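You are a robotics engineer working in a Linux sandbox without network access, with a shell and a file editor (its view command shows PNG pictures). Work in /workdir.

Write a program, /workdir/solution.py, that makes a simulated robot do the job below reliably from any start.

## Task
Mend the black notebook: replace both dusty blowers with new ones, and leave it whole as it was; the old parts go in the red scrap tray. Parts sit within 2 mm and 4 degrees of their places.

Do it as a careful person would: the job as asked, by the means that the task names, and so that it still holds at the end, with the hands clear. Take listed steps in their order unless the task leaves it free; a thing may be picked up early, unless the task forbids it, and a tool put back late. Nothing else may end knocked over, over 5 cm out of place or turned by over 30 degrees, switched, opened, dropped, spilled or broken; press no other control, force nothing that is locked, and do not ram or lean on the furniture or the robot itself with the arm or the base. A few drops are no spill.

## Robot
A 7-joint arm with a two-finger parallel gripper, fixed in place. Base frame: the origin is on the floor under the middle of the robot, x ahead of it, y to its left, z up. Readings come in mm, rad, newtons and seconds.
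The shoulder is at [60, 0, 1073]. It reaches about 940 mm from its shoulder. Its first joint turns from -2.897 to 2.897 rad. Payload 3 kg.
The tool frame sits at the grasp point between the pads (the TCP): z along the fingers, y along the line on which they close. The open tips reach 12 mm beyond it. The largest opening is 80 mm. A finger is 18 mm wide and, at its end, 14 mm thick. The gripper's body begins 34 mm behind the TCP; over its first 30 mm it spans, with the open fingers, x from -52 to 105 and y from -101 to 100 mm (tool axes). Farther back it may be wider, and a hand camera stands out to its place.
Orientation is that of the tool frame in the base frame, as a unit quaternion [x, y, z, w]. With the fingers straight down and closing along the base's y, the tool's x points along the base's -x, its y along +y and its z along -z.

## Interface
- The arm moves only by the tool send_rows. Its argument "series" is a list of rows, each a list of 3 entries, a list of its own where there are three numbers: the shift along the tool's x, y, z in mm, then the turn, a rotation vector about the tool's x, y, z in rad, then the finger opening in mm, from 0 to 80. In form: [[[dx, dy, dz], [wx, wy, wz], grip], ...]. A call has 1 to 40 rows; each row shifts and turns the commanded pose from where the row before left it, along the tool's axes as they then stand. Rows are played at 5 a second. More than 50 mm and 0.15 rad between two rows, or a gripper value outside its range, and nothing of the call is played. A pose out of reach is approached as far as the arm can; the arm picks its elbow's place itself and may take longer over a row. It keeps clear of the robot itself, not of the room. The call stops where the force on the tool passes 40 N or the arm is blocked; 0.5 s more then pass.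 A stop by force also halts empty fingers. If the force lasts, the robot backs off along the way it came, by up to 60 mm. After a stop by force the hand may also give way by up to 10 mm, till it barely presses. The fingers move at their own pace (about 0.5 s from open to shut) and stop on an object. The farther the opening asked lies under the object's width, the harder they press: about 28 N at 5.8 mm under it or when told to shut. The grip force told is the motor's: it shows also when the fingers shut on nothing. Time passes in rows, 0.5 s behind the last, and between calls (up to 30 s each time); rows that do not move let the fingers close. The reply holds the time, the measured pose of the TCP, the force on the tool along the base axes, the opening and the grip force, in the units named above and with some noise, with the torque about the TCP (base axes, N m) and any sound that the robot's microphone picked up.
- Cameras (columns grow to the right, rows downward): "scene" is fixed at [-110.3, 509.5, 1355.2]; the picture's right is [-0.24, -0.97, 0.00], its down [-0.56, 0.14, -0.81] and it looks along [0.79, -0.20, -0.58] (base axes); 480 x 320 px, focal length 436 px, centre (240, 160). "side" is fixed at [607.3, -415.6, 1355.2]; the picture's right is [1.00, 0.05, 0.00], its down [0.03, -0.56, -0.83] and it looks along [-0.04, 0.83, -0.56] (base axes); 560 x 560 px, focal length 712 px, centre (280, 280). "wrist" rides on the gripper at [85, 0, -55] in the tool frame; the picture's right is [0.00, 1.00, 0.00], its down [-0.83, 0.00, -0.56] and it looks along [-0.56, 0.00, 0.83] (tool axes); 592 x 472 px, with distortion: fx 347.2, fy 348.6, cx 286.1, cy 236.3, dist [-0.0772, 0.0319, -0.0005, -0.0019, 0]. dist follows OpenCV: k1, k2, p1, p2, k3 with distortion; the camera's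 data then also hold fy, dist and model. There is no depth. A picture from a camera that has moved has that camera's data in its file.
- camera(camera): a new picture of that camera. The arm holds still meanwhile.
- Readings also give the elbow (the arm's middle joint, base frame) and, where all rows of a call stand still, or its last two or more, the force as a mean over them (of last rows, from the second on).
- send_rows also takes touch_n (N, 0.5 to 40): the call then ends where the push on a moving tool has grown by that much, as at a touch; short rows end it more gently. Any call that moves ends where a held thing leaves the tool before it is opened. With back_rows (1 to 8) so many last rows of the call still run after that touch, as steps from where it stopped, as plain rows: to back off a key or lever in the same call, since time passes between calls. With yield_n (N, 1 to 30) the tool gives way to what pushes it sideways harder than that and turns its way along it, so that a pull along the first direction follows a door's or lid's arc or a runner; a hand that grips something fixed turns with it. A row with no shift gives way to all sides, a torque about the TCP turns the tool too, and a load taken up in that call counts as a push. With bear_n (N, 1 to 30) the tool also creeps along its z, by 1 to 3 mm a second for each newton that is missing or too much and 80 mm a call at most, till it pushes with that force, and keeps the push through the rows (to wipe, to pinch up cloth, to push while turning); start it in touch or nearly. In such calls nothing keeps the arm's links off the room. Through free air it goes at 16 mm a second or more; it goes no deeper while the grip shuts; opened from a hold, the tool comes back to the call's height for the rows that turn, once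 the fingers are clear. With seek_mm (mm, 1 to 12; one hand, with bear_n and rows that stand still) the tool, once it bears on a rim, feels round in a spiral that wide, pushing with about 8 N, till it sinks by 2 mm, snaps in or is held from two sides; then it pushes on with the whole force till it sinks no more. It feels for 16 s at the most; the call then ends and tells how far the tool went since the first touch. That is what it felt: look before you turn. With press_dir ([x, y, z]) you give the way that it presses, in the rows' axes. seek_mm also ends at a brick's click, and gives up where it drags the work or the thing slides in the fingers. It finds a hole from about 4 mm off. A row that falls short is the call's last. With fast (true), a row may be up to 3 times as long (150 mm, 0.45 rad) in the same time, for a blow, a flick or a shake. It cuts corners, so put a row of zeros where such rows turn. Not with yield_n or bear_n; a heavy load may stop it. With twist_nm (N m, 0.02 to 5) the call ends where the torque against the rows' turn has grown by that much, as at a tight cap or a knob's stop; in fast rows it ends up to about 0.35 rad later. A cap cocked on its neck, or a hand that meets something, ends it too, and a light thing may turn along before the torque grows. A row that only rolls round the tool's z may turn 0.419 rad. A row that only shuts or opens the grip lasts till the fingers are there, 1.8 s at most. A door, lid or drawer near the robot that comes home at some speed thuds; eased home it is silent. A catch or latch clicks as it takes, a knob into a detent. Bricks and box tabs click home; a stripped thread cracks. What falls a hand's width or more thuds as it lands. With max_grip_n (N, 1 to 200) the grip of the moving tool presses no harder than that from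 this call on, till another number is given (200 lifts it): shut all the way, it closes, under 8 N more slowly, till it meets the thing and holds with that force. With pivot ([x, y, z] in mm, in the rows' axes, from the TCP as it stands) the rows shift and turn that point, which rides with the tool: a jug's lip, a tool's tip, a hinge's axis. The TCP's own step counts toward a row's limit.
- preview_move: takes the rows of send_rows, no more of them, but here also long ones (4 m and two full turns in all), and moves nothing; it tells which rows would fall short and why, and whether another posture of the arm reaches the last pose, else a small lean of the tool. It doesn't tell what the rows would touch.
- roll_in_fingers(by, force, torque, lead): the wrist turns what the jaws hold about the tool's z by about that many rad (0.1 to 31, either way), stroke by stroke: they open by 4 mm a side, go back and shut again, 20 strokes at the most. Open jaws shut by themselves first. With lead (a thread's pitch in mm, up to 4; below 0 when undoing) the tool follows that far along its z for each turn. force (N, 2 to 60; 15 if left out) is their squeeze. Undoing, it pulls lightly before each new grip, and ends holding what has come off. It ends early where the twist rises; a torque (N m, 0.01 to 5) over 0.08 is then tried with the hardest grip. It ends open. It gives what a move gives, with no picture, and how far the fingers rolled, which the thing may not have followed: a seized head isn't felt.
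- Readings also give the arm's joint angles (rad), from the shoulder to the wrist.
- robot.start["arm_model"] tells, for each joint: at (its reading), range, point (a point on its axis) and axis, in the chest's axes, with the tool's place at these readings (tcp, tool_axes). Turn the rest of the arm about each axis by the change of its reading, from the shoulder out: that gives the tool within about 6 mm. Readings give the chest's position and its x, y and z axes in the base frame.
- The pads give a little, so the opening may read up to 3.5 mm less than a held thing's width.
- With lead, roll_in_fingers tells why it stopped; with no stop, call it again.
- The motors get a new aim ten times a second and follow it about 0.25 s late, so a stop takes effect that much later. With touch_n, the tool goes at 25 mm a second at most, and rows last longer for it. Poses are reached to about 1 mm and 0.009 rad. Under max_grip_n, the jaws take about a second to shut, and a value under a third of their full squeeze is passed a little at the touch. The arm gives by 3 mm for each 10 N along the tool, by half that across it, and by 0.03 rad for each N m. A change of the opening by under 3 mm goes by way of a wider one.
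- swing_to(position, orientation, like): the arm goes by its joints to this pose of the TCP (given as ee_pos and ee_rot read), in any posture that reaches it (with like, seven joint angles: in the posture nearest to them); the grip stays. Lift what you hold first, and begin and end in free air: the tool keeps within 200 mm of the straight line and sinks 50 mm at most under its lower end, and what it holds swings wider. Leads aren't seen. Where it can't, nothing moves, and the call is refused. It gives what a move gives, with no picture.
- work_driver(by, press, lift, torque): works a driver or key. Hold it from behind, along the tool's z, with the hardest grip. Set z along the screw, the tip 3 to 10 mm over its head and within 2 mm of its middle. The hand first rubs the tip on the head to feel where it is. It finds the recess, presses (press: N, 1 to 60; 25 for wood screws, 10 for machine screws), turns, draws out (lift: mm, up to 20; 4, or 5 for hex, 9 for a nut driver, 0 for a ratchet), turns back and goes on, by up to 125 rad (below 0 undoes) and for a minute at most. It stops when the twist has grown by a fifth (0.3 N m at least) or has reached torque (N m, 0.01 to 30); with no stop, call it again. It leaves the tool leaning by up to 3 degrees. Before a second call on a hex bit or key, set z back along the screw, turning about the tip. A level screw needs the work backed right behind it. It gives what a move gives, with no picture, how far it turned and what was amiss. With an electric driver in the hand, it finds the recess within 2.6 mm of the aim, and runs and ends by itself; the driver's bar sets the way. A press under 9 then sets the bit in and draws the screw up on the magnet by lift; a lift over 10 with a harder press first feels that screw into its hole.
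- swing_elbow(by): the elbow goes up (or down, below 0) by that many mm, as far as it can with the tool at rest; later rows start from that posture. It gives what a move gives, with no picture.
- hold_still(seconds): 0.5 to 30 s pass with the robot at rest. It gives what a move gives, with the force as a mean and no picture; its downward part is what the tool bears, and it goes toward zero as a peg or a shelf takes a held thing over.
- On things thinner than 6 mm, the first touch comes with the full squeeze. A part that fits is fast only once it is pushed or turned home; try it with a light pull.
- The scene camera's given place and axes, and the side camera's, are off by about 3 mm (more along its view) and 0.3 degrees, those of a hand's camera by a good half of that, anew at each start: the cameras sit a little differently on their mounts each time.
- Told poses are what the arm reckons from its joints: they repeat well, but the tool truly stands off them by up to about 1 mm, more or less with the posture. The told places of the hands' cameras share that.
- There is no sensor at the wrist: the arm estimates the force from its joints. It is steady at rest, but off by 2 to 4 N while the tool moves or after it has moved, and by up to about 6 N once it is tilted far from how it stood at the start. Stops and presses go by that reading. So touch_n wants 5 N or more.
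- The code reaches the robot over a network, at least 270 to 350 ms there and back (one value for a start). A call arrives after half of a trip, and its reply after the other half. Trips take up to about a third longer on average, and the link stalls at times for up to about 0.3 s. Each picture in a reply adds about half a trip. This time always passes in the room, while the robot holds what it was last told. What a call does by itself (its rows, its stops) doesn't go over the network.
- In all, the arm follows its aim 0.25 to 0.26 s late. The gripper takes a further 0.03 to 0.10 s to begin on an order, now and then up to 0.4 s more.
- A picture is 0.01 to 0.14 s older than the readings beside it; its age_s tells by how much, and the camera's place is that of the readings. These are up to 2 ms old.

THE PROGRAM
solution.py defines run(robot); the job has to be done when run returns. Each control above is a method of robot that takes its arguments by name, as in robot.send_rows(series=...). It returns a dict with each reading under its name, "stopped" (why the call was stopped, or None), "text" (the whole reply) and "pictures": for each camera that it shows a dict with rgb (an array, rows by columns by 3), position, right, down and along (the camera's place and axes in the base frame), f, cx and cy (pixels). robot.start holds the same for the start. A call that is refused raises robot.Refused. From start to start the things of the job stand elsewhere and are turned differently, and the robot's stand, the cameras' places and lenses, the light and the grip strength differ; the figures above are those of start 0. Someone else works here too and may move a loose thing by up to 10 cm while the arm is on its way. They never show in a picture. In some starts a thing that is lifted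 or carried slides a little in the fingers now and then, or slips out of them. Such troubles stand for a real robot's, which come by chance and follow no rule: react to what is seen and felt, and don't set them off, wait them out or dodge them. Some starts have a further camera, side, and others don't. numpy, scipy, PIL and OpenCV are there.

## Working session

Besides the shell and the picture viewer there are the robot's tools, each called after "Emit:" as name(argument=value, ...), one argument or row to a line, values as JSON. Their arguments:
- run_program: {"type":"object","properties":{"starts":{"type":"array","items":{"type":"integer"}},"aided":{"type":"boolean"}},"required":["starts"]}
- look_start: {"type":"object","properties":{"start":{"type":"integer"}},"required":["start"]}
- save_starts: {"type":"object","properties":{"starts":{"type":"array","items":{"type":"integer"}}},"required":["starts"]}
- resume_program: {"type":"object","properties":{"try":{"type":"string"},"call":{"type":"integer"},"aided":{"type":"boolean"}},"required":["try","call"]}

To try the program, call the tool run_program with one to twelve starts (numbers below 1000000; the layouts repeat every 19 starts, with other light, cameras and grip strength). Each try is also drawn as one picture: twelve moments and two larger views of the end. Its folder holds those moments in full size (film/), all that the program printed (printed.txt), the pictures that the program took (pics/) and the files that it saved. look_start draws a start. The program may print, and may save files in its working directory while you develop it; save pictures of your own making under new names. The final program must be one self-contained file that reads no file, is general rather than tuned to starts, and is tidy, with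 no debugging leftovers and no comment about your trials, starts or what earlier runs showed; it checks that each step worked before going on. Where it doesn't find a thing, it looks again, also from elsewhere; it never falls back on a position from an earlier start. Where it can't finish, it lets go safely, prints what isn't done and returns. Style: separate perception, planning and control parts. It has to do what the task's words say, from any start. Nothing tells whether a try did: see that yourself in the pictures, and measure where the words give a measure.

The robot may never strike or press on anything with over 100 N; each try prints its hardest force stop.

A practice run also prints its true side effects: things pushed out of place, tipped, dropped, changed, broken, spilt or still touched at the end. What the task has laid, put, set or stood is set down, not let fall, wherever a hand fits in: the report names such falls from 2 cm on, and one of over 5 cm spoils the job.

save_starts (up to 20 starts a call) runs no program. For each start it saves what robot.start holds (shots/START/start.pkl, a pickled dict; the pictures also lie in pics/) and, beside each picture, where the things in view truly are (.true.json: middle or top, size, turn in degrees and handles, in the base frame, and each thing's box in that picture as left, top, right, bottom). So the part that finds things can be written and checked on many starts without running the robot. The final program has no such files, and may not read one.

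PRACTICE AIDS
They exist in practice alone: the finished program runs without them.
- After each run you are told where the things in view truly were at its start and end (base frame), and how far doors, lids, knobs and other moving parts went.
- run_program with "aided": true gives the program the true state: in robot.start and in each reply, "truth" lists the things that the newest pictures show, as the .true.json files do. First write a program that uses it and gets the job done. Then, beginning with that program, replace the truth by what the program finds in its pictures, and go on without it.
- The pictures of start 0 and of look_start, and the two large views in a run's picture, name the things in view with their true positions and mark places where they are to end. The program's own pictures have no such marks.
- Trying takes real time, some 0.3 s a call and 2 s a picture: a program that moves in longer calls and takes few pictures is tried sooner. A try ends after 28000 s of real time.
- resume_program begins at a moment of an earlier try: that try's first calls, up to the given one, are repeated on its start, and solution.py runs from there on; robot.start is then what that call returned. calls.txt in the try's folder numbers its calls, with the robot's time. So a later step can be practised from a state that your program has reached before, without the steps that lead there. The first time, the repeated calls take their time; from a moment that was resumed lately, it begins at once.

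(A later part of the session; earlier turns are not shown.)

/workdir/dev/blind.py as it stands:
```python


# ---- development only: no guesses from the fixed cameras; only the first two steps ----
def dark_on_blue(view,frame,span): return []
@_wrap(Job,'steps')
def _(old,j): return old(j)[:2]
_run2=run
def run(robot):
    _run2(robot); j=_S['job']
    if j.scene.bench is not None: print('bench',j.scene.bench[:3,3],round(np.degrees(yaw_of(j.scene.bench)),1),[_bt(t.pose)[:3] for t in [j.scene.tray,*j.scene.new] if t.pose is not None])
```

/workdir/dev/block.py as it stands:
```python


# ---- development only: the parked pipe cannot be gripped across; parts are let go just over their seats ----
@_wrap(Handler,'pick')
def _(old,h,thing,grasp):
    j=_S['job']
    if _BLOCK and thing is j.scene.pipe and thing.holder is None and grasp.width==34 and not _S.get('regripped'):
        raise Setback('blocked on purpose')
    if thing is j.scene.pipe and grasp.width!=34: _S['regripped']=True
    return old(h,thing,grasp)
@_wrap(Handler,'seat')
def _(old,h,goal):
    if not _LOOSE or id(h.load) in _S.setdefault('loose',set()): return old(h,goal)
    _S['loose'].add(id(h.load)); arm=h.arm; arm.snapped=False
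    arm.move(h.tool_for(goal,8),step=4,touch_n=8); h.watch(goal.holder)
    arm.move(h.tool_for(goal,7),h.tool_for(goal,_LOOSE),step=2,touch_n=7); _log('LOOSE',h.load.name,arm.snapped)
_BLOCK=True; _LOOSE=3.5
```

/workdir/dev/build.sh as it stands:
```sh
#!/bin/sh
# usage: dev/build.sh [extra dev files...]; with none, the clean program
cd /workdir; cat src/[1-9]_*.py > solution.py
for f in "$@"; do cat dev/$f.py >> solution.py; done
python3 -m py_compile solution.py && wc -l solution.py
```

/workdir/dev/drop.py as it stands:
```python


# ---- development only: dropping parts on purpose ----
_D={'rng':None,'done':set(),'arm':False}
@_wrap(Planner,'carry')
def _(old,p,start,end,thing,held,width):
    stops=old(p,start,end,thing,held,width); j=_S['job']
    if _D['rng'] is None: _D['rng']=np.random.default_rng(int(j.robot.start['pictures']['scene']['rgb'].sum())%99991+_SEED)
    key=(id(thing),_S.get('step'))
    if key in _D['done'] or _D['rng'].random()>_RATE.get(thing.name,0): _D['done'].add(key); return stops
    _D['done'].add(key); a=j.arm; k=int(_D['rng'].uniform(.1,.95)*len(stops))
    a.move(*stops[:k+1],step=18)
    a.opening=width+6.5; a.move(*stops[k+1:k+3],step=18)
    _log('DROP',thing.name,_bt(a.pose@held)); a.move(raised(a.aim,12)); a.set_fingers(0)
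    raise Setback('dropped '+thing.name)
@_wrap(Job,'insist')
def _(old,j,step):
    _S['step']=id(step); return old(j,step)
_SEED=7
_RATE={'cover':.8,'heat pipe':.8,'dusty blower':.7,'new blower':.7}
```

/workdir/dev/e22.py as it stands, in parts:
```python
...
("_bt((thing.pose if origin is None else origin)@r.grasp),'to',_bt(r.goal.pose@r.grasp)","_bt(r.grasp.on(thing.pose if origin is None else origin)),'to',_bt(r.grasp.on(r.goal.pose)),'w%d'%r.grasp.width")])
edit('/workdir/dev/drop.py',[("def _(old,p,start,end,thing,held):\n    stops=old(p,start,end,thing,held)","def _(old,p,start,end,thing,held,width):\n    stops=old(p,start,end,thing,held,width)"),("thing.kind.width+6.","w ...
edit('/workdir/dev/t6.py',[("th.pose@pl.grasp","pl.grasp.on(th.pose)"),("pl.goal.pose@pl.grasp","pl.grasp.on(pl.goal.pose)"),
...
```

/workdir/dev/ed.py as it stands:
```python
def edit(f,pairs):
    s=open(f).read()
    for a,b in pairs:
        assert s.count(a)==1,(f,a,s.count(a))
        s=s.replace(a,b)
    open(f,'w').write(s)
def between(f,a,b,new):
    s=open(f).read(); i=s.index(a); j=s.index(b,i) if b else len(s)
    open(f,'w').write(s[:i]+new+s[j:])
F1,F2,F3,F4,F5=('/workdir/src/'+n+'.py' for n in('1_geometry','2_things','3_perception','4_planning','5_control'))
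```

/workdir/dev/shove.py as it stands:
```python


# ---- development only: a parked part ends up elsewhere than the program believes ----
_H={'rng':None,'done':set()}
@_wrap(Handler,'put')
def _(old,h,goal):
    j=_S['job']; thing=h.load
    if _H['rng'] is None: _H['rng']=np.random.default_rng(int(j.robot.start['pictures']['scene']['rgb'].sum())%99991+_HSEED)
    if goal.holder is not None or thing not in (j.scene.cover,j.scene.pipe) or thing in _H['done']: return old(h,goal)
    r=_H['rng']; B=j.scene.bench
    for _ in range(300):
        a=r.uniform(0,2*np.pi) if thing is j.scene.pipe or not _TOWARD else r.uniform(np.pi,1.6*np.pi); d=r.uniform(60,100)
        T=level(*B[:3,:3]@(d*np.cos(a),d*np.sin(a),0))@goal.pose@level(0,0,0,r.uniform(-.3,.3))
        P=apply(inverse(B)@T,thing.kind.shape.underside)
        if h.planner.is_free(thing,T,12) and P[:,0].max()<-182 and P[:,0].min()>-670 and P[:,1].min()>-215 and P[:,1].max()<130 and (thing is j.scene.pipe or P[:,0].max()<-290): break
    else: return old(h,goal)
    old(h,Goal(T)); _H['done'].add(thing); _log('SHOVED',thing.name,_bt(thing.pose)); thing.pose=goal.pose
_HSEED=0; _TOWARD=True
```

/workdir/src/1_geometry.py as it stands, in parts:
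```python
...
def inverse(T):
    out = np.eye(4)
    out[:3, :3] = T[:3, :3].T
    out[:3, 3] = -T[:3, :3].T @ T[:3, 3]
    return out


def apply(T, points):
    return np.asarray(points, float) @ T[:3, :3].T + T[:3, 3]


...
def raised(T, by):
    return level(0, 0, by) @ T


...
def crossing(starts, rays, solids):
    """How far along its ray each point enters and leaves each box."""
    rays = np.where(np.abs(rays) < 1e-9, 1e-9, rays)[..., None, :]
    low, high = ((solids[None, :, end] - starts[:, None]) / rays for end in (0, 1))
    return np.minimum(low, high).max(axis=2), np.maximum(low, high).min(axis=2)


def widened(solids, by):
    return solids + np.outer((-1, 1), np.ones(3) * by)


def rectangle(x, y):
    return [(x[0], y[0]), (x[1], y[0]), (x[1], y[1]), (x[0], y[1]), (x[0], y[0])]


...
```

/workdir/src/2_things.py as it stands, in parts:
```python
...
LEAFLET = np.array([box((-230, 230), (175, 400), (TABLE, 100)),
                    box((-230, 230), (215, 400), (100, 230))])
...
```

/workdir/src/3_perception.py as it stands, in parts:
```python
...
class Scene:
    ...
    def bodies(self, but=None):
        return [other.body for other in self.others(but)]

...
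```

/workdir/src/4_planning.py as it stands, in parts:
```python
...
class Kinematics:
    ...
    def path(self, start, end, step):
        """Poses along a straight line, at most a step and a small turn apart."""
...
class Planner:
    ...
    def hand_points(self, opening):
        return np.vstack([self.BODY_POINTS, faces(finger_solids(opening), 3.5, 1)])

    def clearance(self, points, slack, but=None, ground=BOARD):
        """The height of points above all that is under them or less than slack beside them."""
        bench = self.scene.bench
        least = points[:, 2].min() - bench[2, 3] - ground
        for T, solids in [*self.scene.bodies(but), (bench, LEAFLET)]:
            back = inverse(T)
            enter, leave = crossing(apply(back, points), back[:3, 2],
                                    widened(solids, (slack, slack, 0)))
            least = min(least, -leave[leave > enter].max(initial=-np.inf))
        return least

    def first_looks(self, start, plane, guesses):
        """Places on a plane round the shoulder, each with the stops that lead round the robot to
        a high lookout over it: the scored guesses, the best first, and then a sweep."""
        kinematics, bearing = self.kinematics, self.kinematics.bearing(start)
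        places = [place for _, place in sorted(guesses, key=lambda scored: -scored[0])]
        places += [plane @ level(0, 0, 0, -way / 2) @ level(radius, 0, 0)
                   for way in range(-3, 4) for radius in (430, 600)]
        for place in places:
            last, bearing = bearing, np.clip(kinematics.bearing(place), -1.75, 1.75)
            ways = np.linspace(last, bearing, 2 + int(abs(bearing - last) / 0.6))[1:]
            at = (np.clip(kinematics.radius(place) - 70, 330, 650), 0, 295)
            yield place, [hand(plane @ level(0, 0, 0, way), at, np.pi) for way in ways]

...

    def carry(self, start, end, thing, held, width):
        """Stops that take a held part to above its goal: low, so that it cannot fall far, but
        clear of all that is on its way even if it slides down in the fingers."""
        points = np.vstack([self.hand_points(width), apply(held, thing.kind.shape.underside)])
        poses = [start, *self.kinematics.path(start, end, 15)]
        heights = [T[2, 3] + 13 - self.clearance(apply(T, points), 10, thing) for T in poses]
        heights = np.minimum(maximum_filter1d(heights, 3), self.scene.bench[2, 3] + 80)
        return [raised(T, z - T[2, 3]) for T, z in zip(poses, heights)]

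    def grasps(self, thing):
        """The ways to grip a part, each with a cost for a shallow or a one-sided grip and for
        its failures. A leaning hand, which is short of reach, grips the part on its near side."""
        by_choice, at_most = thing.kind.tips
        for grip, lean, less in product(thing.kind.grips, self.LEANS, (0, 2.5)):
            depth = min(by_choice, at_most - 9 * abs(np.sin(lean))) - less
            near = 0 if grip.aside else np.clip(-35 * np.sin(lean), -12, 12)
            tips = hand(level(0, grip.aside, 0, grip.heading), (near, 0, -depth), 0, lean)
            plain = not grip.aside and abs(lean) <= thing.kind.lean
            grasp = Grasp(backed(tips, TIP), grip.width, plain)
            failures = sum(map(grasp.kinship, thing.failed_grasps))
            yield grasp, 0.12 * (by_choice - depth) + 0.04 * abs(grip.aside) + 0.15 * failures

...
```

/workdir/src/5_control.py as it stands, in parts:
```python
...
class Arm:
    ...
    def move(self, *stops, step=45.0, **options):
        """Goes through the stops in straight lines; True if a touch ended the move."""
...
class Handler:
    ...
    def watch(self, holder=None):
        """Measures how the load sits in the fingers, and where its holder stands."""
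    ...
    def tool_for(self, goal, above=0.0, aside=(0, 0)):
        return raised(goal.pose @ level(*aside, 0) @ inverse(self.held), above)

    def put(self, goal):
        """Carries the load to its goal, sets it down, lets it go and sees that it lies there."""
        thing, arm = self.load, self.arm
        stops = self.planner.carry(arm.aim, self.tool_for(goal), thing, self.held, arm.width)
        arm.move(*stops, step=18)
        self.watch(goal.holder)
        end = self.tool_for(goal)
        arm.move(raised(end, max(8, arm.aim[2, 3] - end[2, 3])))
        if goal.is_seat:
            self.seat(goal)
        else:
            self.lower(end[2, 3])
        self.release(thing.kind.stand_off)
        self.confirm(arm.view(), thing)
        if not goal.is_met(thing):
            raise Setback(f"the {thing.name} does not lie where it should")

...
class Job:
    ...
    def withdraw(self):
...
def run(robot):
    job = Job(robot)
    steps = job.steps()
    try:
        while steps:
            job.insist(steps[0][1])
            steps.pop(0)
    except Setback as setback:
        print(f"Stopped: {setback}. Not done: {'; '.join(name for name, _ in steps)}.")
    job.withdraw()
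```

```bash
cd /workdir/dev && cat > e32.py <<'EOF'
from ed import *
edit(F1,[('''def rectangle(x, y):''','''def height_over(points, T, solids, slack):
    """The least height of points over those boxes of a thing at pose T that are under them or
    less than slack beside them."""
    back = inverse(T)
    enter, leave = crossing(apply(back, points), back[:3, 2], widened(solids, (slack, slack, 0)))
    return -leave[leave > enter].max(initial=-np.inf)


def rectangle(x, y):''')])
between(F4,'''        least = points[:, 2].min() - bench[2, 3] - ground''','''    def first_looks''','''        bodies = [*self.scene.bodies(but), (bench, LEAFLET)]
        return min(points[:, 2].min() - bench[2, 3] - ground,
                   *(height_over(points, *body, slack) for body in bodies))

''')
between(F4,'''    def carry(''','''    def grasps(''','''    def carry(self, start, end, thing, held, width, holder):
        """Stops that take a held part to above its goal: low, so that it cannot fall far, but
        clear of all that is on its way even if it slides down in the fingers, and just clear of
        the goal's holder wherever someone may have moved that."""
        own = np.vstack([self.hand_points(width), apply(held, thing.kind.shape.underside)])
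        poses, heights = [start, *self.kinematics.path(start, end, 15)], []
        for T in poses:
            points = apply(T, own)
            room = self.clearance(points, 10, thing) - 13
            if holder is not None:
                room = min(room, height_over(points, *holder.body, 90) - 4)
            heights.append(T[2, 3] - room)
        heights = np.minimum(maximum_filter1d(heights, 3), self.scene.bench[2, 3] + 80)
        return [raised(T, z - T[2, 3]) for T, z in zip(poses, heights)]

''')
edit(F5,[('''        stops = self.planner.carry(arm.aim, self.tool_for(goal), thing, self.held, arm.width)
        arm.move(*stops, step=18)
''','''        arm.move(*self.planner.carry(arm.aim, self.tool_for(goal), thing, self.held, arm.width,
                                     goal.holder), step=18)
''')])
edit('/workdir/dev/drop.py',[('def _(old,p,start,end,thing,held,width):\n    stops=old(p,start,end,thing,held,width)','def _(old,p,start,end,thing,held,width,holder):\n    stops=old(p,start,end,thing,held,width,holder)')])
EOF
python3 e32.py && cd .. && grep -n "carry" dev/spy.py dev/shove.py dev/block.py dev/blind.py; awk 'length>100' src/*.py; dev/build.sh spy shift; cat dev/spy.py
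```

```text
1776 solution.py


# ---- development only: logging ----
import pickle as _pk, time as _tm, traceback as _tb
_LOG=open('log.txt','w'); _REC=[]; _S={'call':0,'job':None,'truth':None,'clock':0,'set':[]}
np.set_printoptions(suppress=True,linewidth=200,precision=1)
_MM=np.array([1,1,1,1e3,1e3,1e3])
def _log(*a): print('%3d'%_S['call'],*a,file=_LOG,flush=True)
def _b(T):
    j=_S['job']; B=j.scene.bench if j and j.scene.bench is not None else np.eye(4)
    return offset(B,T)*_MM
def _bt(T):
    j=_S['job']; B=j.scene.bench if j and j.scene.bench is not None else np.eye(4)
    D=inverse(B)@T; return np.r_[D[:3,3],np.degrees(yaw_of(D)),np.degrees(tilt_of(D))]
class _Robot:
    def __init__(s,r): s.r=r; s.start=r.start; s.Refused=r.Refused
    def camera(s,**k):
        _S['call']+=1; rep=s.r.camera(**k); _S['truth']=rep.get('truth'); _S['pic']=_S['call']; return rep
    def send_rows(s,series,**k):
        _S['call']+=1; rep=s.r.send_rows(series=series,**k); _S['clock']=rep['clock']
        T=pose(rep['ee_pos'],Rotation.from_quat(rep['ee_rot']).as_rotvec())
        extra=[l for l in rep['text'].splitlines() if 'heard' in l]
        if 'seek_mm' in k: extra=[rep['text'].replace('\n',' | ')]
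        _log(' mv',len(series),k or '',_bt(T),'w',rep['grip_width'],'F',np.array(rep['contact_force']),'q',np.array(rep['joint angles'][:3]),*extra,(rep['stopped'] or '').replace('the force on the tool changed by as much as was asked; the commanded pose is now the measured one','touch')[:90])
        return rep
    def swing_to(s,**k):
        try: rep=s.r.swing_to(**k)
        except s.Refused as e: _log(' SWING refused',str(e)[:200]); raise
        _S['call']+=1; _S['clock']=rep['clock']
        T=pose(rep['ee_pos'],Rotation.from_quat(rep['ee_rot']).as_rotvec())
        _log(' SWING',_bt(T),'q',np.array(rep['joint angles']),rep['stopped']); return rep
def _wrap(cls,name):
    def deco(f):
        old=getattr(cls,name); setattr(cls,name,lambda *a,**k:f(old,*a,**k))
    return deco
_lik=likeness
def likeness(*a,**k):
    _S['lik']=_lik(*a,**k); return _S['lik']
def _rec(what,sc,view,thing,was,scr,ok,**k):
    _REC.append(dict(what=what,pic=_S['pic'],name=thing.name,idx=sc.things.index(thing),was=was,now=thing.pose,ok=ok,screens=scr,mount=_S['job'].arm.mount,width=_S['job'].arm.width,lik=_S.get('lik'),bench=sc.bench,truth=_S['truth'],**k))
@_wrap(Scene,'follow')
def _(old,sc,view,thing,play=2.0):
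    was=thing.pose; scr=sc.bodies(thing); ok=old(sc,view,thing,play); _rec('follow',sc,view,thing,was,scr,ok,play=play)
    d=''
    if ok and 'blower' in thing.name: d='dust %.2f'%dust(lambda own:view.colour(apply(thing.pose,own),scr))
    _log('SEE' if ok else 'NOT',thing.name,'%.2f'%_S['lik'],_bt(thing.pose),'d',offset(was,thing.pose)*_MM,d); return ok
@_wrap(Scene,'find')
def _(old,sc,view,thing,around,span):
    was=thing.pose; scr=sc.bodies(thing); t=_tm.process_time(); ok=old(sc,view,thing,around,span)
    if ok: likeness(view,thing.kind.shape,thing.pose,scr)
    _rec('find',sc,view,thing,was,scr,ok,around=around,span=span)
    _log('FOUND' if ok else 'NOTFOUND',thing.name,*(('%.2f'%_S['lik'],_bt(thing.pose)) if ok else ()),'%.1fs'%(_tm.process_time()-t)); return ok
@_wrap(Planner,'plan')
def _(old,p,thing,goals,origin=None):
    t=_tm.process_time(); r=old(p,thing,goals,origin)
    _log('PLAN',thing.name,'lack %.1f cost %.2f'%(r.lack,r.cost),'from',_bt(r.grasp.on(thing.pose if origin is None else origin)),'to',_bt(r.grasp.on(r.goal.pose)),'w%d'%r.grasp.width,'%.1fs'%(_tm.process_time()-t))
    return r
@_wrap(Arm,'shift_mount')
def _(old,a,d):
    old(a,d); _log('MOUNT dz %.2f'%d,offset(np.eye(4),a.mount)*_MM,'bias',a.bias)
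_sm=solve_mount
def solve_mount(v,p):
    r=_sm(v,p); _log('CALIB misfit %.2f'%r[2],offset(np.eye(4),r[0])*_MM); return r
def _sinit(s,m):
    Exception.__init__(s,m); _log('SETBACK',m); _S['set'].append('%d %s'%(_S['call'],m[:60]))
Setback.__init__=_sinit
@_wrap(Job,'insist')
def _(old,j,step):
    _S['job']=j; _log('STEP',getattr(step,'func',step).__name__, 't=%.0f'%_S['clock']); return old(j,step)
_run=run
def run(robot):
    try: _run(_Robot(robot))
    except Exception: print(_tb.format_exc()[-900:])
    _pk.dump(_REC,open('rec.pkl','wb'))
    print('setbacks',_S['set'])
```

Emit:
run_program(
  starts=[331,333,337,340,344,349],
)

```text
start 331: the program ran to its end; ended at 703 s after 328 calls; force stops 0; side effects: none; picture: runs/045_start331/film.png
truly, at the start (base frame, mm): new blower middle [505.0, -270.0, 744.0], turned -90.0 degrees; new blower middle [505.0, -370.0, 744.0], turned -90.0 degrees; bottom cover middle [445.0, -30.0, 765.0], turned -90.0 degrees; scrap top [370.0, -320.0, 738.0], turned -90.0 degrees; red scrap tray middle [370.0, -320.0, 746.0], turned -90.0 degrees; blue work board middle [435.0, -145.0, 729.0], turned -90.0 degrees; black notebook middle [448.0, -30.0, 748.0], turned -90.0 degrees; computer mouse middle [704.0, -309.0, 741.0], turned -94.0 degrees
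truly, at the end (base frame, mm): new blower middle [486.0, 68.0, 750.0], turned -90.0 degrees; new blower middle [486.0, -128.0, 750.0], turned -90.0 degrees; bottom cover middle [444.0, -30.0, 765.0], turned -90.0 degrees; dusty blower middle [370.0, -275.0, 743.0], turned -90.0 degrees; dusty blower middle [371.0, -362.0, 743.0], turned -90.0 degrees; scrap top [370.0, -320.0, 738.0], turned -90.0 degrees; red scrap tray middle [370.0, -320.0, 746.0], turned -90.0 degrees; blue work board middle [435.0, -145.0, 729.0], turned -90.0 degrees; black notebook middle [447.0, -30.0, 748.0], turned -90.0 degrees; solid state drive middle [420.0, -600.0, 727.0], turned -92.0 degrees; laptop battery middle [330.0, -640.0, 728.0], turned -89.0 degrees; computer mouse middle [704.0, -309.0, 741.0], turned -94.0 degrees
setbacks ['53 a part slipped out of the fingers', '74 SHIFT notebook', '76 the dusty blower was not where it had been', '106 SHIFT scrap tray', '108 the scrap tray was not where it had been', '143 SHIFT new blower', '145 the new blower was not where it had been', '177 SHIFT notebook', '179 the notebook was not where it had been', '248 SHIFT notebook', '271 the cover did not go into its seat']

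start 333: the program ran to its end; ended at 764 s after 357 calls; force stops 0; side effects: none; picture: runs/045_start333/film.png
truly, at the start (base frame, mm): new blower middle [370.0, 555.0, 744.0], turned 0.0 degrees; new blower middle [470.0, 555.0, 744.0], turned 0.0 degrees; bottom cover middle [130.0, 495.0, 765.0], turned 0.0 degrees; scrap top [420.0, 420.0, 738.0], turned 0.0 degrees; red scrap tray middle [420.0, 420.0, 746.0], turned 0.0 degrees; blue work board middle [245.0, 485.0, 729.0], turned 0.0 degrees
truly, at the end (base frame, mm): new blower middle [32.0, 536.0, 750.0], turned 0.0 degrees; new blower middle [228.0, 536.0, 750.0], turned 0.0 degrees; bottom cover middle [130.0, 494.0, 765.0], turned 0.0 degrees; dusty blower middle [379.0, 420.0, 743.0], turned 0.0 degrees; dusty blower middle [459.0, 421.0, 743.0], turned 0.0 degrees; scrap top [420.0, 420.0, 738.0], turned 0.0 degrees; red scrap tray middle [420.0, 420.0, 746.0], turned 0.0 degrees; blue work board middle [245.0, 485.0, 729.0], turned 0.0 degrees; solid state drive middle [700.0, 470.0, 727.0], turned -2.0 degrees; black notebook middle [130.0, 497.0, 748.0], turned 0.0 degrees; laptop battery middle [740.0, 380.0, 728.0], turned 1.0 degrees; computer mouse middle [409.0, 754.0, 741.0], turned -4.0 degrees
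truly, parts that move: laptop lid turns from 0 (shut) to 130 (open) degrees: -0 at the start, -0 to -0 on the way, -0 at the end; near controller right stick turns from -22 (shut) to 22 (open) degrees: -0 at the start, -0 to -0 on the way, -0 at the end; near controller left stick turns from -22 (shut) to 22 (open) degrees: -0 at the start, -0 to -0 on the way, -0 at the end
setbacks ['92 SHIFT scrap tray', '94 the scrap tray was not where it had been', '124 SHIFT new blower', '126 the new blower was not where it had been', '137 SHIFT notebook', '139 the notebook was not where it had been', '194 SHIFT new blower', '196 the new blower was not where it had been', '206 SHIFT notebook', '208 the notebook was not where it had been', '274 SHIFT notebook', '297 the cover did not go into its seat']

start 337: the program ran to its end; ended at 530 s after 179 calls; force stops 0; side effects: nb dusty1 on the floor; nb dusty1 was dropped, not set down; picture: runs/045_start337/film.png
truly, at the start (base frame, mm): new blower middle [689.0, 95.0, 744.0], turned -45.0 degrees; new blower middle [760.0, 25.0, 744.0], turned -45.0 degrees; bottom cover middle [477.0, 223.0, 765.0], turned -45.0 degrees; scrap top [629.0, -35.0, 738.0], turned -45.0 degrees; red scrap tray middle [629.0, -35.0, 746.0], turned -45.0 degrees; blue work board middle [552.0, 134.0, 729.0], turned -45.0 degrees; black notebook middle [479.0, 225.0, 748.0], turned -45.0 degrees
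truly, at the end (base frame, mm): new blower middle [689.0, 95.0, 744.0], turned -45.0 degrees; new blower middle [760.0, 25.0, 744.0], turned -45.0 degrees; heat pipe middle [279.0, 350.0, 726.0], turned -135.0 degrees; bottom cover middle [137.0, 506.0, 726.0], turned -45.0 degrees; dusty blower middle [597.0, -7.0, 743.0], turned -44.0 degrees; dusty blower middle [723.0, -1273.0, 27.0], turned 81.0 degrees; scrap top [629.0, -35.0, 738.0], turned -45.0 degrees; solid state drive middle [944.0, -279.0, 727.0], turned -42.0 degrees; blue parts tray middle [909.0, -308.0, 729.0], turned -45.0 degrees; solid state drive middle [863.0, -198.0, 727.0], turned -47.0 degrees; laptop battery middle [827.0, -290.0, 728.0], turned -44.0 degrees; screw dish middle [1018.0, -361.0, 733.0], turned -45.0 degrees; memory module middle [948.0, -417.0, 726.0], turned -41.0 degrees; red scrap tray middle [629.0, -35.0, 746.0], turned -45.0 degrees
Stopped: the dusty blower was not where it had been. Not done: scrap the second dusty blower; fit the first new blower; fit the second new blower; put the heat pipe back; put the cover back; check the scrap tray.
setbacks ['47 SHIFT notebook', '49 the heat pipe was not where it had been', '97 SHIFT scrap tray', '99 the scrap tray was not where it had been', '123 the dusty blower was not where it had been', '131 the dusty blower was not where it had been', '136 the arm could not go on', '143 the dusty blower was not where it had been', '144 the arm could not go on', '153 the dusty blower was not where it had been', '158 the arm could not go on', '163 the dusty blower was not where it had been', '170 the dusty blower was not where it had been', '173 the arm could not go on', '178 the dusty blower was not where it had been']

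start 340: the program ran to its end; ended at 521 s after 240 calls; force stops 0; side effects: none; picture: runs/045_start340/film.png
truly, at the start (base frame, mm): new blower middle [654.0, 272.0, 744.0], turned -45.0 degrees; new blower middle [725.0, 202.0, 744.0], turned -45.0 degrees; bottom cover middle [442.0, 400.0, 765.0], turned -45.0 degrees; scrap top [594.0, 142.0, 738.0], turned -45.0 degrees; red scrap tray middle [594.0, 142.0, 746.0], turned -45.0 degrees; laptop battery middle [792.0, -113.0, 728.0], turned -44.0 degrees
truly, at the end (base frame, mm): new blower middle [401.0, 497.0, 750.0], turned -45.0 degrees; new blower middle [540.0, 359.0, 750.0], turned -45.0 degrees; bottom cover middle [441.0, 398.0, 765.0], turned -45.0 degrees; dusty blower middle [561.0, 170.0, 743.0], turned -45.0 degrees; dusty blower middle [621.0, 109.0, 743.0], turned -43.0 degrees; scrap top [594.0, 142.0, 738.0], turned -45.0 degrees; red scrap tray middle [594.0, 142.0, 746.0], turned -45.0 degrees; blue work board middle [516.0, 311.0, 729.0], turned -45.0 degrees; solid state drive middle [827.0, -21.0, 727.0], turned -47.0 degrees; black notebook middle [443.0, 400.0, 748.0], turned -45.0 degrees; laptop battery middle [792.0, -113.0, 728.0], turned -44.0 degrees; computer mouse middle [822.0, 386.0, 741.0], turned -49.0 degrees
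truly, parts that move: laptop lid turns from 0 (shut) to 130 (open) degrees: -0 at the start, -0 to -0 on the way, -0 at the end
setbacks ['27 SHIFT cover', '29 the cover was not where it had been', '69 SHIFT notebook', '71 the dusty blower was not where it had been', '119 SHIFT notebook', '120 a part slipped out of the fingers', '134 the notebook was not where it had been']

start 344: the program ran to its end; ended at 542 s after 258 calls; force stops 0; side effects: none; picture: runs/045_start344/film.png
truly, at the start (base frame, mm): new blower middle [555.0, -320.0, 744.0], turned -90.0 degrees; new blower middle [555.0, -420.0, 744.0], turned -90.0 degrees; bottom cover middle [495.0, -80.0, 765.0], turned -90.0 degrees; scrap top [420.0, -370.0, 738.0], turned -90.0 degrees; red scrap tray middle [420.0, -370.0, 746.0], turned -90.0 degrees; blue work board middle [485.0, -195.0, 729.0], turned -90.0 degrees
truly, at the end (base frame, mm): new blower middle [536.0, 18.0, 750.0], turned -90.0 degrees; new blower middle [537.0, -178.0, 750.0], turned -90.0 degrees; bottom cover middle [495.0, -80.0, 765.0], turned -90.0 degrees; dusty blower middle [421.0, -412.0, 743.0], turned -90.0 degrees; dusty blower middle [419.0, -327.0, 743.0], turned -90.0 degrees; scrap top [420.0, -370.0, 738.0], turned -90.0 degrees; red scrap tray middle [420.0, -370.0, 746.0], turned -90.0 degrees; blue work board middle [485.0, -195.0, 729.0], turned -90.0 degrees; solid state drive middle [470.0, -650.0, 727.0], turned -92.0 degrees; black notebook middle [498.0, -80.0, 748.0], turned -90.0 degrees; laptop battery middle [380.0, -690.0, 728.0], turned -89.0 degrees; computer mouse middle [754.0, -359.0, 741.0], turned -94.0 degrees
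truly, parts that move: laptop lid turns from 0 (shut) to 130 (open) degrees: -0 at the start, -0 to -0 on the way, -0 at the end
setbacks ['65 SHIFT notebook', '67 the dusty blower was not where it had been', '79 SHIFT scrap tray', '81 the scrap tray was not where it had been', '97 the dusty blower was not where it had been', '118 SHIFT notebook', '120 the dusty blower was not where it had been', '134 SHIFT scrap tray', '136 the scrap tray was not where it had been']

start 349: the program ran to its end; ended at 583 s after 284 calls; force stops 0; side effects: none; picture: runs/045_start349/film.png
truly, at the start (base frame, mm): new blower middle [470.0, 655.0, 744.0], turned 0.0 degrees; new blower middle [570.0, 655.0, 744.0], turned 0.0 degrees; bottom cover middle [230.0, 595.0, 765.0], turned 0.0 degrees; scrap top [520.0, 520.0, 738.0], turned 0.0 degrees; black notebook middle [230.0, 598.0, 748.0], turned 0.0 degrees; blue work board middle [345.0, 585.0, 729.0], turned 0.0 degrees
truly, at the end (base frame, mm): new blower middle [132.0, 637.0, 750.0], turned 0.0 degrees; new blower middle [328.0, 637.0, 750.0], turned 0.0 degrees; bottom cover middle [230.0, 595.0, 765.0], turned 0.0 degrees; dusty blower middle [478.0, 519.0, 743.0], turned 0.0 degrees; dusty blower middle [563.0, 519.0, 743.0], turned 0.0 degrees; scrap top [520.0, 520.0, 738.0], turned 0.0 degrees; red scrap tray middle [520.0, 520.0, 746.0], turned 0.0 degrees; blue work board middle [345.0, 585.0, 729.0], turned 0.0 degrees; solid state drive middle [800.0, 570.0, 727.0], turned -2.0 degrees; black notebook middle [230.0, 598.0, 748.0], turned 0.0 degrees; laptop battery middle [840.0, 480.0, 728.0], turned 1.0 degrees; computer mouse middle [509.0, 854.0, 741.0], turned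 -4.0 degrees
truly, parts that move: laptop lid turns from 0 (shut) to 130 (open) degrees: -0 at the start, -0 to -0 on the way, -0 at the end; fan rotor turns from 0 (shut) to 360 (open) degrees: -0 at the start, -0 to -0 on the way, -0 at the end
setbacks ['92 SHIFT scrap tray', '94 the scrap tray was not where it had been', '124 SHIFT new blower', '126 the new blower was not where it had been', '175 SHIFT notebook', '177 the notebook was not where it had been', '221 SHIFT notebook', '223 the notebook was not where it had been']
```

```bash
cd /workdir; cat dev/show.sh; dev/show.sh 045_start337 92 135 210; ls runs/045_start337 runs/045_start337/pics | head -80
```

```text
#!/bin/sh
# usage: show.sh RUN from to  : compact log
awk -v a=${2:-0} -v b=${3:-9999} '$1>=a && $1<=b' /workdir/runs/$1/log.txt | sed -e 's/  */ /g; s/\[ /[/g; s/ \]/]/g; s/stopped in row [0-9]*: /STOP /; s/the push on the tool.*asked/touch/' | cut -c1-${4:-170}
 92 mv 5 {'touch_n': 12} [97.8 44.1 23.3 -0. 0.4] w 60.8 F [-2.9 1. 1.3] q [0.4 0.5 -0.1] 
 93 SEE dusty blower 0.88 [97.9 42.5 -6.3 0.1 0.4] d [-0.2 -0. -0. 6. -2.8 -1.1] dust 1.20
 94 mv 11 {'touch_n': 7} [98.3 43.4 -1. -0. 0.3] w 60.8 F [-1.9 1.3 0.7] q [0.4 0.6 -0.1] 
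 95 mv 3 {'max_grip_n': 200} [98.2 43.1 -1.2 -0. 0.2] w 53.2 F [-0.8 0.5 1.7] q [0.4 0.6 -0.1] 
 96 mv 4 [97.8 43.2 7.2 -0. 0.1] w 53.2 F [-1.6 0.8 0.5] q [0.4 0.6 -0.1] heard: pop 
 97 SEE dusty blower 0.89 [97.6 42.7 1.9 0.1 0.2] d [0.2 0.1 0.3 1.1 -1.9 -1.3] dust 1.39
 97 SHIFT scrap tray [316.3 -167. -3.7 -1. 0.]
 98 mv 26 [358.3 -167.4 16. -0.8 0.5] w 53.2 F [-0.6 2.5 2.7] q [-0.1 0.6 -0.1] 
 99 SEE dusty blower 0.87 [358.4 -168.1 11.2 -0.8 0.3] d [0. 0. 0. -1.1 -0.9 0.2] dust 0.85
 99 NOT scrap tray 0.35 [316.3 -167. -3.7 -1. 0.] d [0. 0. 0. 0. 0. 0.] 
 99 NOT scrap tray 0.37 [316.3 -167. -3.7 -1. 0.] d [0. 0. 0. 0. 0. 0.] 
 99 SETBACK the scrap tray was not where it had been
100 mv 3 {'max_grip_n': 200} [358.3 -168. 15.9 -0.9 0.5] w 53.2 F [-1.6 1.8 0.5] q [-0.1 0.6 -0.1] 
101 mv 37 {'touch_n': 6} [358.3 -167.3 8.6 -0.9 0.5] w 53.2 F [-2.9 1. 1.5] q [-0.1 0.6 -0.1] STOP the force on the tool changed by as much as was asked; the commanded pos
102 mv 32 {'touch_n': 10} [358.5 -167.5 8.3 -0.7 0.8] w 53.2 F [-2.2 -0.4 1.3] q [-0.2 0.6 -0.1] STOP the force on the tool changed by as much as was asked; the commanded pos
103 mv 3 {'max_grip_n': 10} [358.5 -167.3 8.5 -1.1 0.5] w 53.6 F [-3.3 1.4 1.7] q [-0.2 0.6 -0.1] 
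104 mv 3 {'max_grip_n': 3} [358.5 -167.3 8.5 -1.1 0.5] w 54.0 F [-2.9 1.7 1.9] q [-0.2 0.6 -0.1] 
105 mv 3 {'max_grip_n': 200} [358.5 -167.3 8.5 -1.1 0.5] w 60.8 F [-2.2 1.2 2.1] q [-0.2 0.6 -0.1] heard: thud 
106 mv 2 [358.5 -167.2 21.9 -1.1 0.5] w 60.8 F [-2.5 1.7 0.1] q [-0.2 0.6 -0.1] 
107 mv 1 [358.2 -167.7 47.5 -1.1 0.5] w 60.8 F [-0.1 2.8 1.2] q [-0.1 0.5 -0.1] 
108 mv 13 [316.6 -193.5 174.2 -90.5 0.6] w 79.8 F [0.2 1.3 1.5] q [0.1 0.1 -0.4] 
109 FOUND scrap tray 0.86 [289.7 -75. -3.7 0. 0.] 3.2s
110 mv 3 [358. -166.8 99.3 -90.3 0.6] w 79.8 F [-2.5 2.5 1.] q [0.1 0.4 -0.4] 
111 NOTFOUND dusty blower 5.5s
112 mv 3 [358.3 -211.6 210.2 -90.3 0.1] w 79.8 F [-0.2 1.9 1.8] q [0.1 0.1 -0.5] 
113 NOTFOUND dusty blower 5.1s
114 mv 13 [402.9 -167.3 210.2 0.2 0.2] w 79.8 F [-1.9 1.5 1.7] q [-0.1 0.3 -0.2] 
115 NOTFOUND dusty blower 6.9s
116 mv 25 [314. -166.9 210.3 179.8 0.3] w 79.8 F [-1.5 2.8 -0.3] q [0.3 0.1 -0.5] 
117 NOTFOUND dusty blower 5.7s
118 mv 13 [228.1 -193.2 170.5 -89.8 0.3] w 79.8 F [-0.9 2. 2.3] q [0.3 -0.1 -0.5] 
119 NOTFOUND dusty blower 4.5s
120 mv 7 [488. -193.2 169.1 -89.9 0.3] w 79.8 F [-1. 2.2 0.] q [0. 0.6 -0.5] 
121 FOUND dusty blower 0.54 [546.4 -39.2 -15.5 -92.5 1.5] 6.0s
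121 PLAN dusty blower lack 0.0 cost 0.61 from [538.2 -38.8 -10.3 177.5 10.] to [323.5 -75. -7.5 -180. 10.] w54 0.2s
122 mv 14 [538.1 -38.5 55.5 177.1 10.1] w 60.8 F [-1.9 0.9 1.4] q [0.2 1.2 -0.7] 
123 NOT dusty blower 0.39 [546.4 -39.2 -15.5 -92.5 1.5] d [0. 0. 0. 0. 0. 0.] 
123 NOT dusty blower 0.38 [546.4 -39.2 -15.5 -92.5 1.5] d [0. 0. 0. 0. 0. 0.] 
123 SETBACK the dusty blower was not where it had been
124 mv 14 [520.8 -54.6 100.6 -89.7 0.1] w 79.8 F [-1.1 2.9 0.4] q [0. 1. -0.4] 
125 NOTFOUND dusty blower 6.7s
126 mv 3 [546.1 -83.3 209.8 -89.9 0.3] w 79.8 F [-1.6 -0.1 -0.7] q [-0.1 0.9 -0.4] 
127 FOUND dusty blower 0.58 [550.2 -41.4 -8.5 -87. 32.6] 6.4s
128 mv 7 [339.9 60. 100.6 -90.2 0.1] w 79.8 F [-2. 1.7 1.8] q [0.4 0.8 -0.4] 
129 SEE new blower 0.89 [339.7 59.5 -11. -0.1 0.1] d [-0. -0.1 -0.6 -1.8 24.1 6.5] dust 0.32
129 PLAN dusty blower lack 15.5 cost 3.17 from [532.8 -37.6 -1. 16.4 39.4] to [313.7 -75. -5.5 0. 30.] w54 1.9s
129 PLAN dusty blower lack 0.0 cost 0.58 from [-640. -40. -25.6 -90. 0.] to [331.7 -75. -7.3 -90. 0.] w54 0.0s
129 PLAN dusty blower lack 15.5 cost 3.58 from [532.8 -37.6 -1. 16.4 39.4] to [-658. -40. -23.8 0. 30.] w54 0.5s
130 mv 26 [532.6 -37.1 64.7 16.4 39.5] w 60.8 F [-1.7 0.8 0.2] q [0.2 1.2 -0.5] 
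131 NOT dusty blower 0.34 [550.2 -41.4 -8.5 -87. 32.6] d [0. 0. 0. 0. 0. 0.] 
131 NOT dusty blower 0.41 [550.2 -41.4 -8.5 -87. 32.6] d [0. 0. 0. 0. 0. 0.] 
131 SETBACK the dusty blower was not where it had been
132 mv 26 [516.5 -58.5 95.4 -75. 5.2] w 79.8 F [-1.6 1.7 1.5] q [-0. 1. -0.3] 
133 NOTFOUND dusty blower 6.3s
134 mv 3 [547.8 -76.7 208.4 -82.4 2.5] w 79.8 F [-1.9 0.6 0.8] q [-0.1 1. -0.3] 
135 FOUND dusty blower 0.59 [551.1 -42.4 -4.6 -86.9 34.5] 6.5s
runs/045_start337:
calls.txt
film
film.png
log.txt
pics
printed.txt
rec.pkl
solution.py

runs/045_start337/pics:
000_scene.json
000_scene.png
000_side.json
000_side.png
000_wrist.json
000_wrist.png
002_wrist.json
002_wrist.png
005_wrist.json
005_wrist.png
007_wrist.json
007_wrist.png
010_wrist.json
010_wrist.png
013_wrist.json
013_wrist.png
016_wrist.json
016_wrist.png
018_wrist.json
018_wrist.png
021_wrist.json
021_wrist.png
024_wrist.json
024_wrist.png
032_wrist.json
032_wrist.png
035_wrist.json
035_wrist.png
038_wrist.json
038_wrist.png
041_wrist.json
041_wrist.png
046_wrist.json
046_wrist.png
049_wrist.json
049_wrist.png
059_wrist.json
059_wrist.png
062_wrist.json
062_wrist.png
065_wrist.json
065_wrist.png
067_wrist.json
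067_wrist.png
070_wrist.json
070_wrist.png
072_wrist.json
072_wrist.png
075_wrist.json
075_wrist.png
079_wrist.json
079_wrist.png
082_wrist.json
082_wrist.png
091_wrist.json
091_wrist.png
093_wrist.json
093_wrist.png
096_wrist.json
096_wrist.png
100_wrist.json
100_wrist.png
103_wrist.json
103_wrist.png
112_wrist.json
112_wrist.png
114_wrist.json
114_wrist.png
116_wrist.json
```

View /workdir/runs/045_start337/film.png

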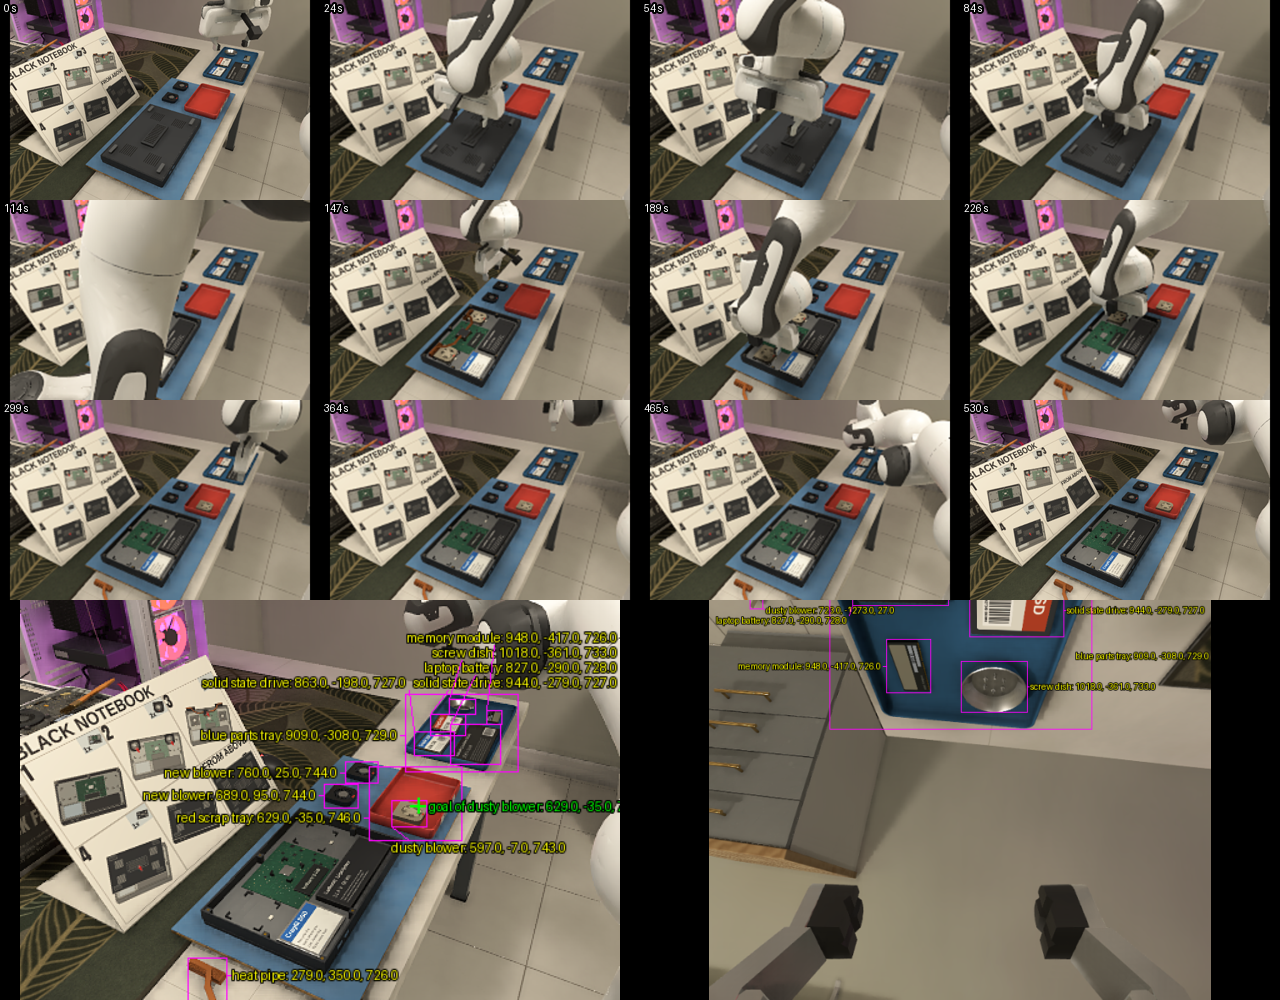

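```bash
cd /workdir/dev && cat > e33.py <<'EOF'
from ed import *
between(F5,'''    def put(self, goal):''','''        end = self.tool_for(goal)
        arm.move(raised(end, max(8''','''    def carry(self, goal):
        """Takes the load to above its goal, and back again if the goal's holder has gone."""
        arm, origin, holder = self.arm, self.arm.aim, goal.holder
        stops = self.planner.carry(origin, self.tool_for(goal), self.load, self.held, arm.width,
                                   holder)
        arm.move(*stops, step=18)
        try:
            self.watch(holder)
        except Setback:
            if holder is not None and holder.lost:
                arm.move(*reversed(stops), step=18)
            raise

    def put(self, goal):
        """Carries the load to its goal, sets it down, lets it go and sees that it lies there."""
        thing, arm = self.load, self.arm
        self.carry(goal)
''')
edit(F5,[('''    job.withdraw()
''','''    finally:
        job.withdraw()
''')])
EOF
tail -c 200 ../src/5_control.py | od -c | tail -3; python3 e33.py; cd ..; sed -n '/def carry/,/def lower/p' src/5_control.py; tail -14 src/5_control.py; awk 'length>100' src/*.py
```

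```text
0000260   }   .   "   )  \n                   j   o   b   .   w   i   t
0000300   h   d   r   a   w   (   )  \n
0000310
    def carry(self, goal):
        """Takes the load to above its goal, and back again if the goal's holder has gone."""
        arm, origin, holder = self.arm, self.arm.aim, goal.holder
        stops = self.planner.carry(origin, self.tool_for(goal), self.load, self.held, arm.width,
                                   holder)
        arm.move(*stops, step=18)
        try:
            self.watch(holder)
        except Setback:
            if holder is not None and holder.lost:
                arm.move(*reversed(stops), step=18)
            raise

    def put(self, goal):
        """Carries the load to its goal, sets it down, lets it go and sees that it lies there."""
        thing, arm = self.load, self.arm
        self.carry(goal)
        end = self.tool_for(goal)
        arm.move(raised(end, max(8, arm.aim[2, 3] - end[2, 3])))
        if goal.is_seat:
            self.seat(goal)
        else:
            self.lower(end[2, 3])
        self.release(thing.kind.stand_off)
        self.confirm(arm.view(), thing)
        if not goal.is_met(thing):
            raise Setback(f"the {thing.name} does not lie where it should")

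    def lower(self, height):
                self.arm.move(raised(self.arm.aim, max(0, rise)))


def run(robot):
    job = Job(robot)
    steps = job.steps()
    try:
        while steps:
            job.insist(steps[0][1])
            steps.pop(0)
    except Setback as setback:
        print(f"Stopped: {setback}. Not done: {'; '.join(name for name, _ in steps)}.")
    finally:
        job.withdraw()
```

```bash
cd /workdir && dev/build.sh spy shift
```

```text
1788 solution.py
```

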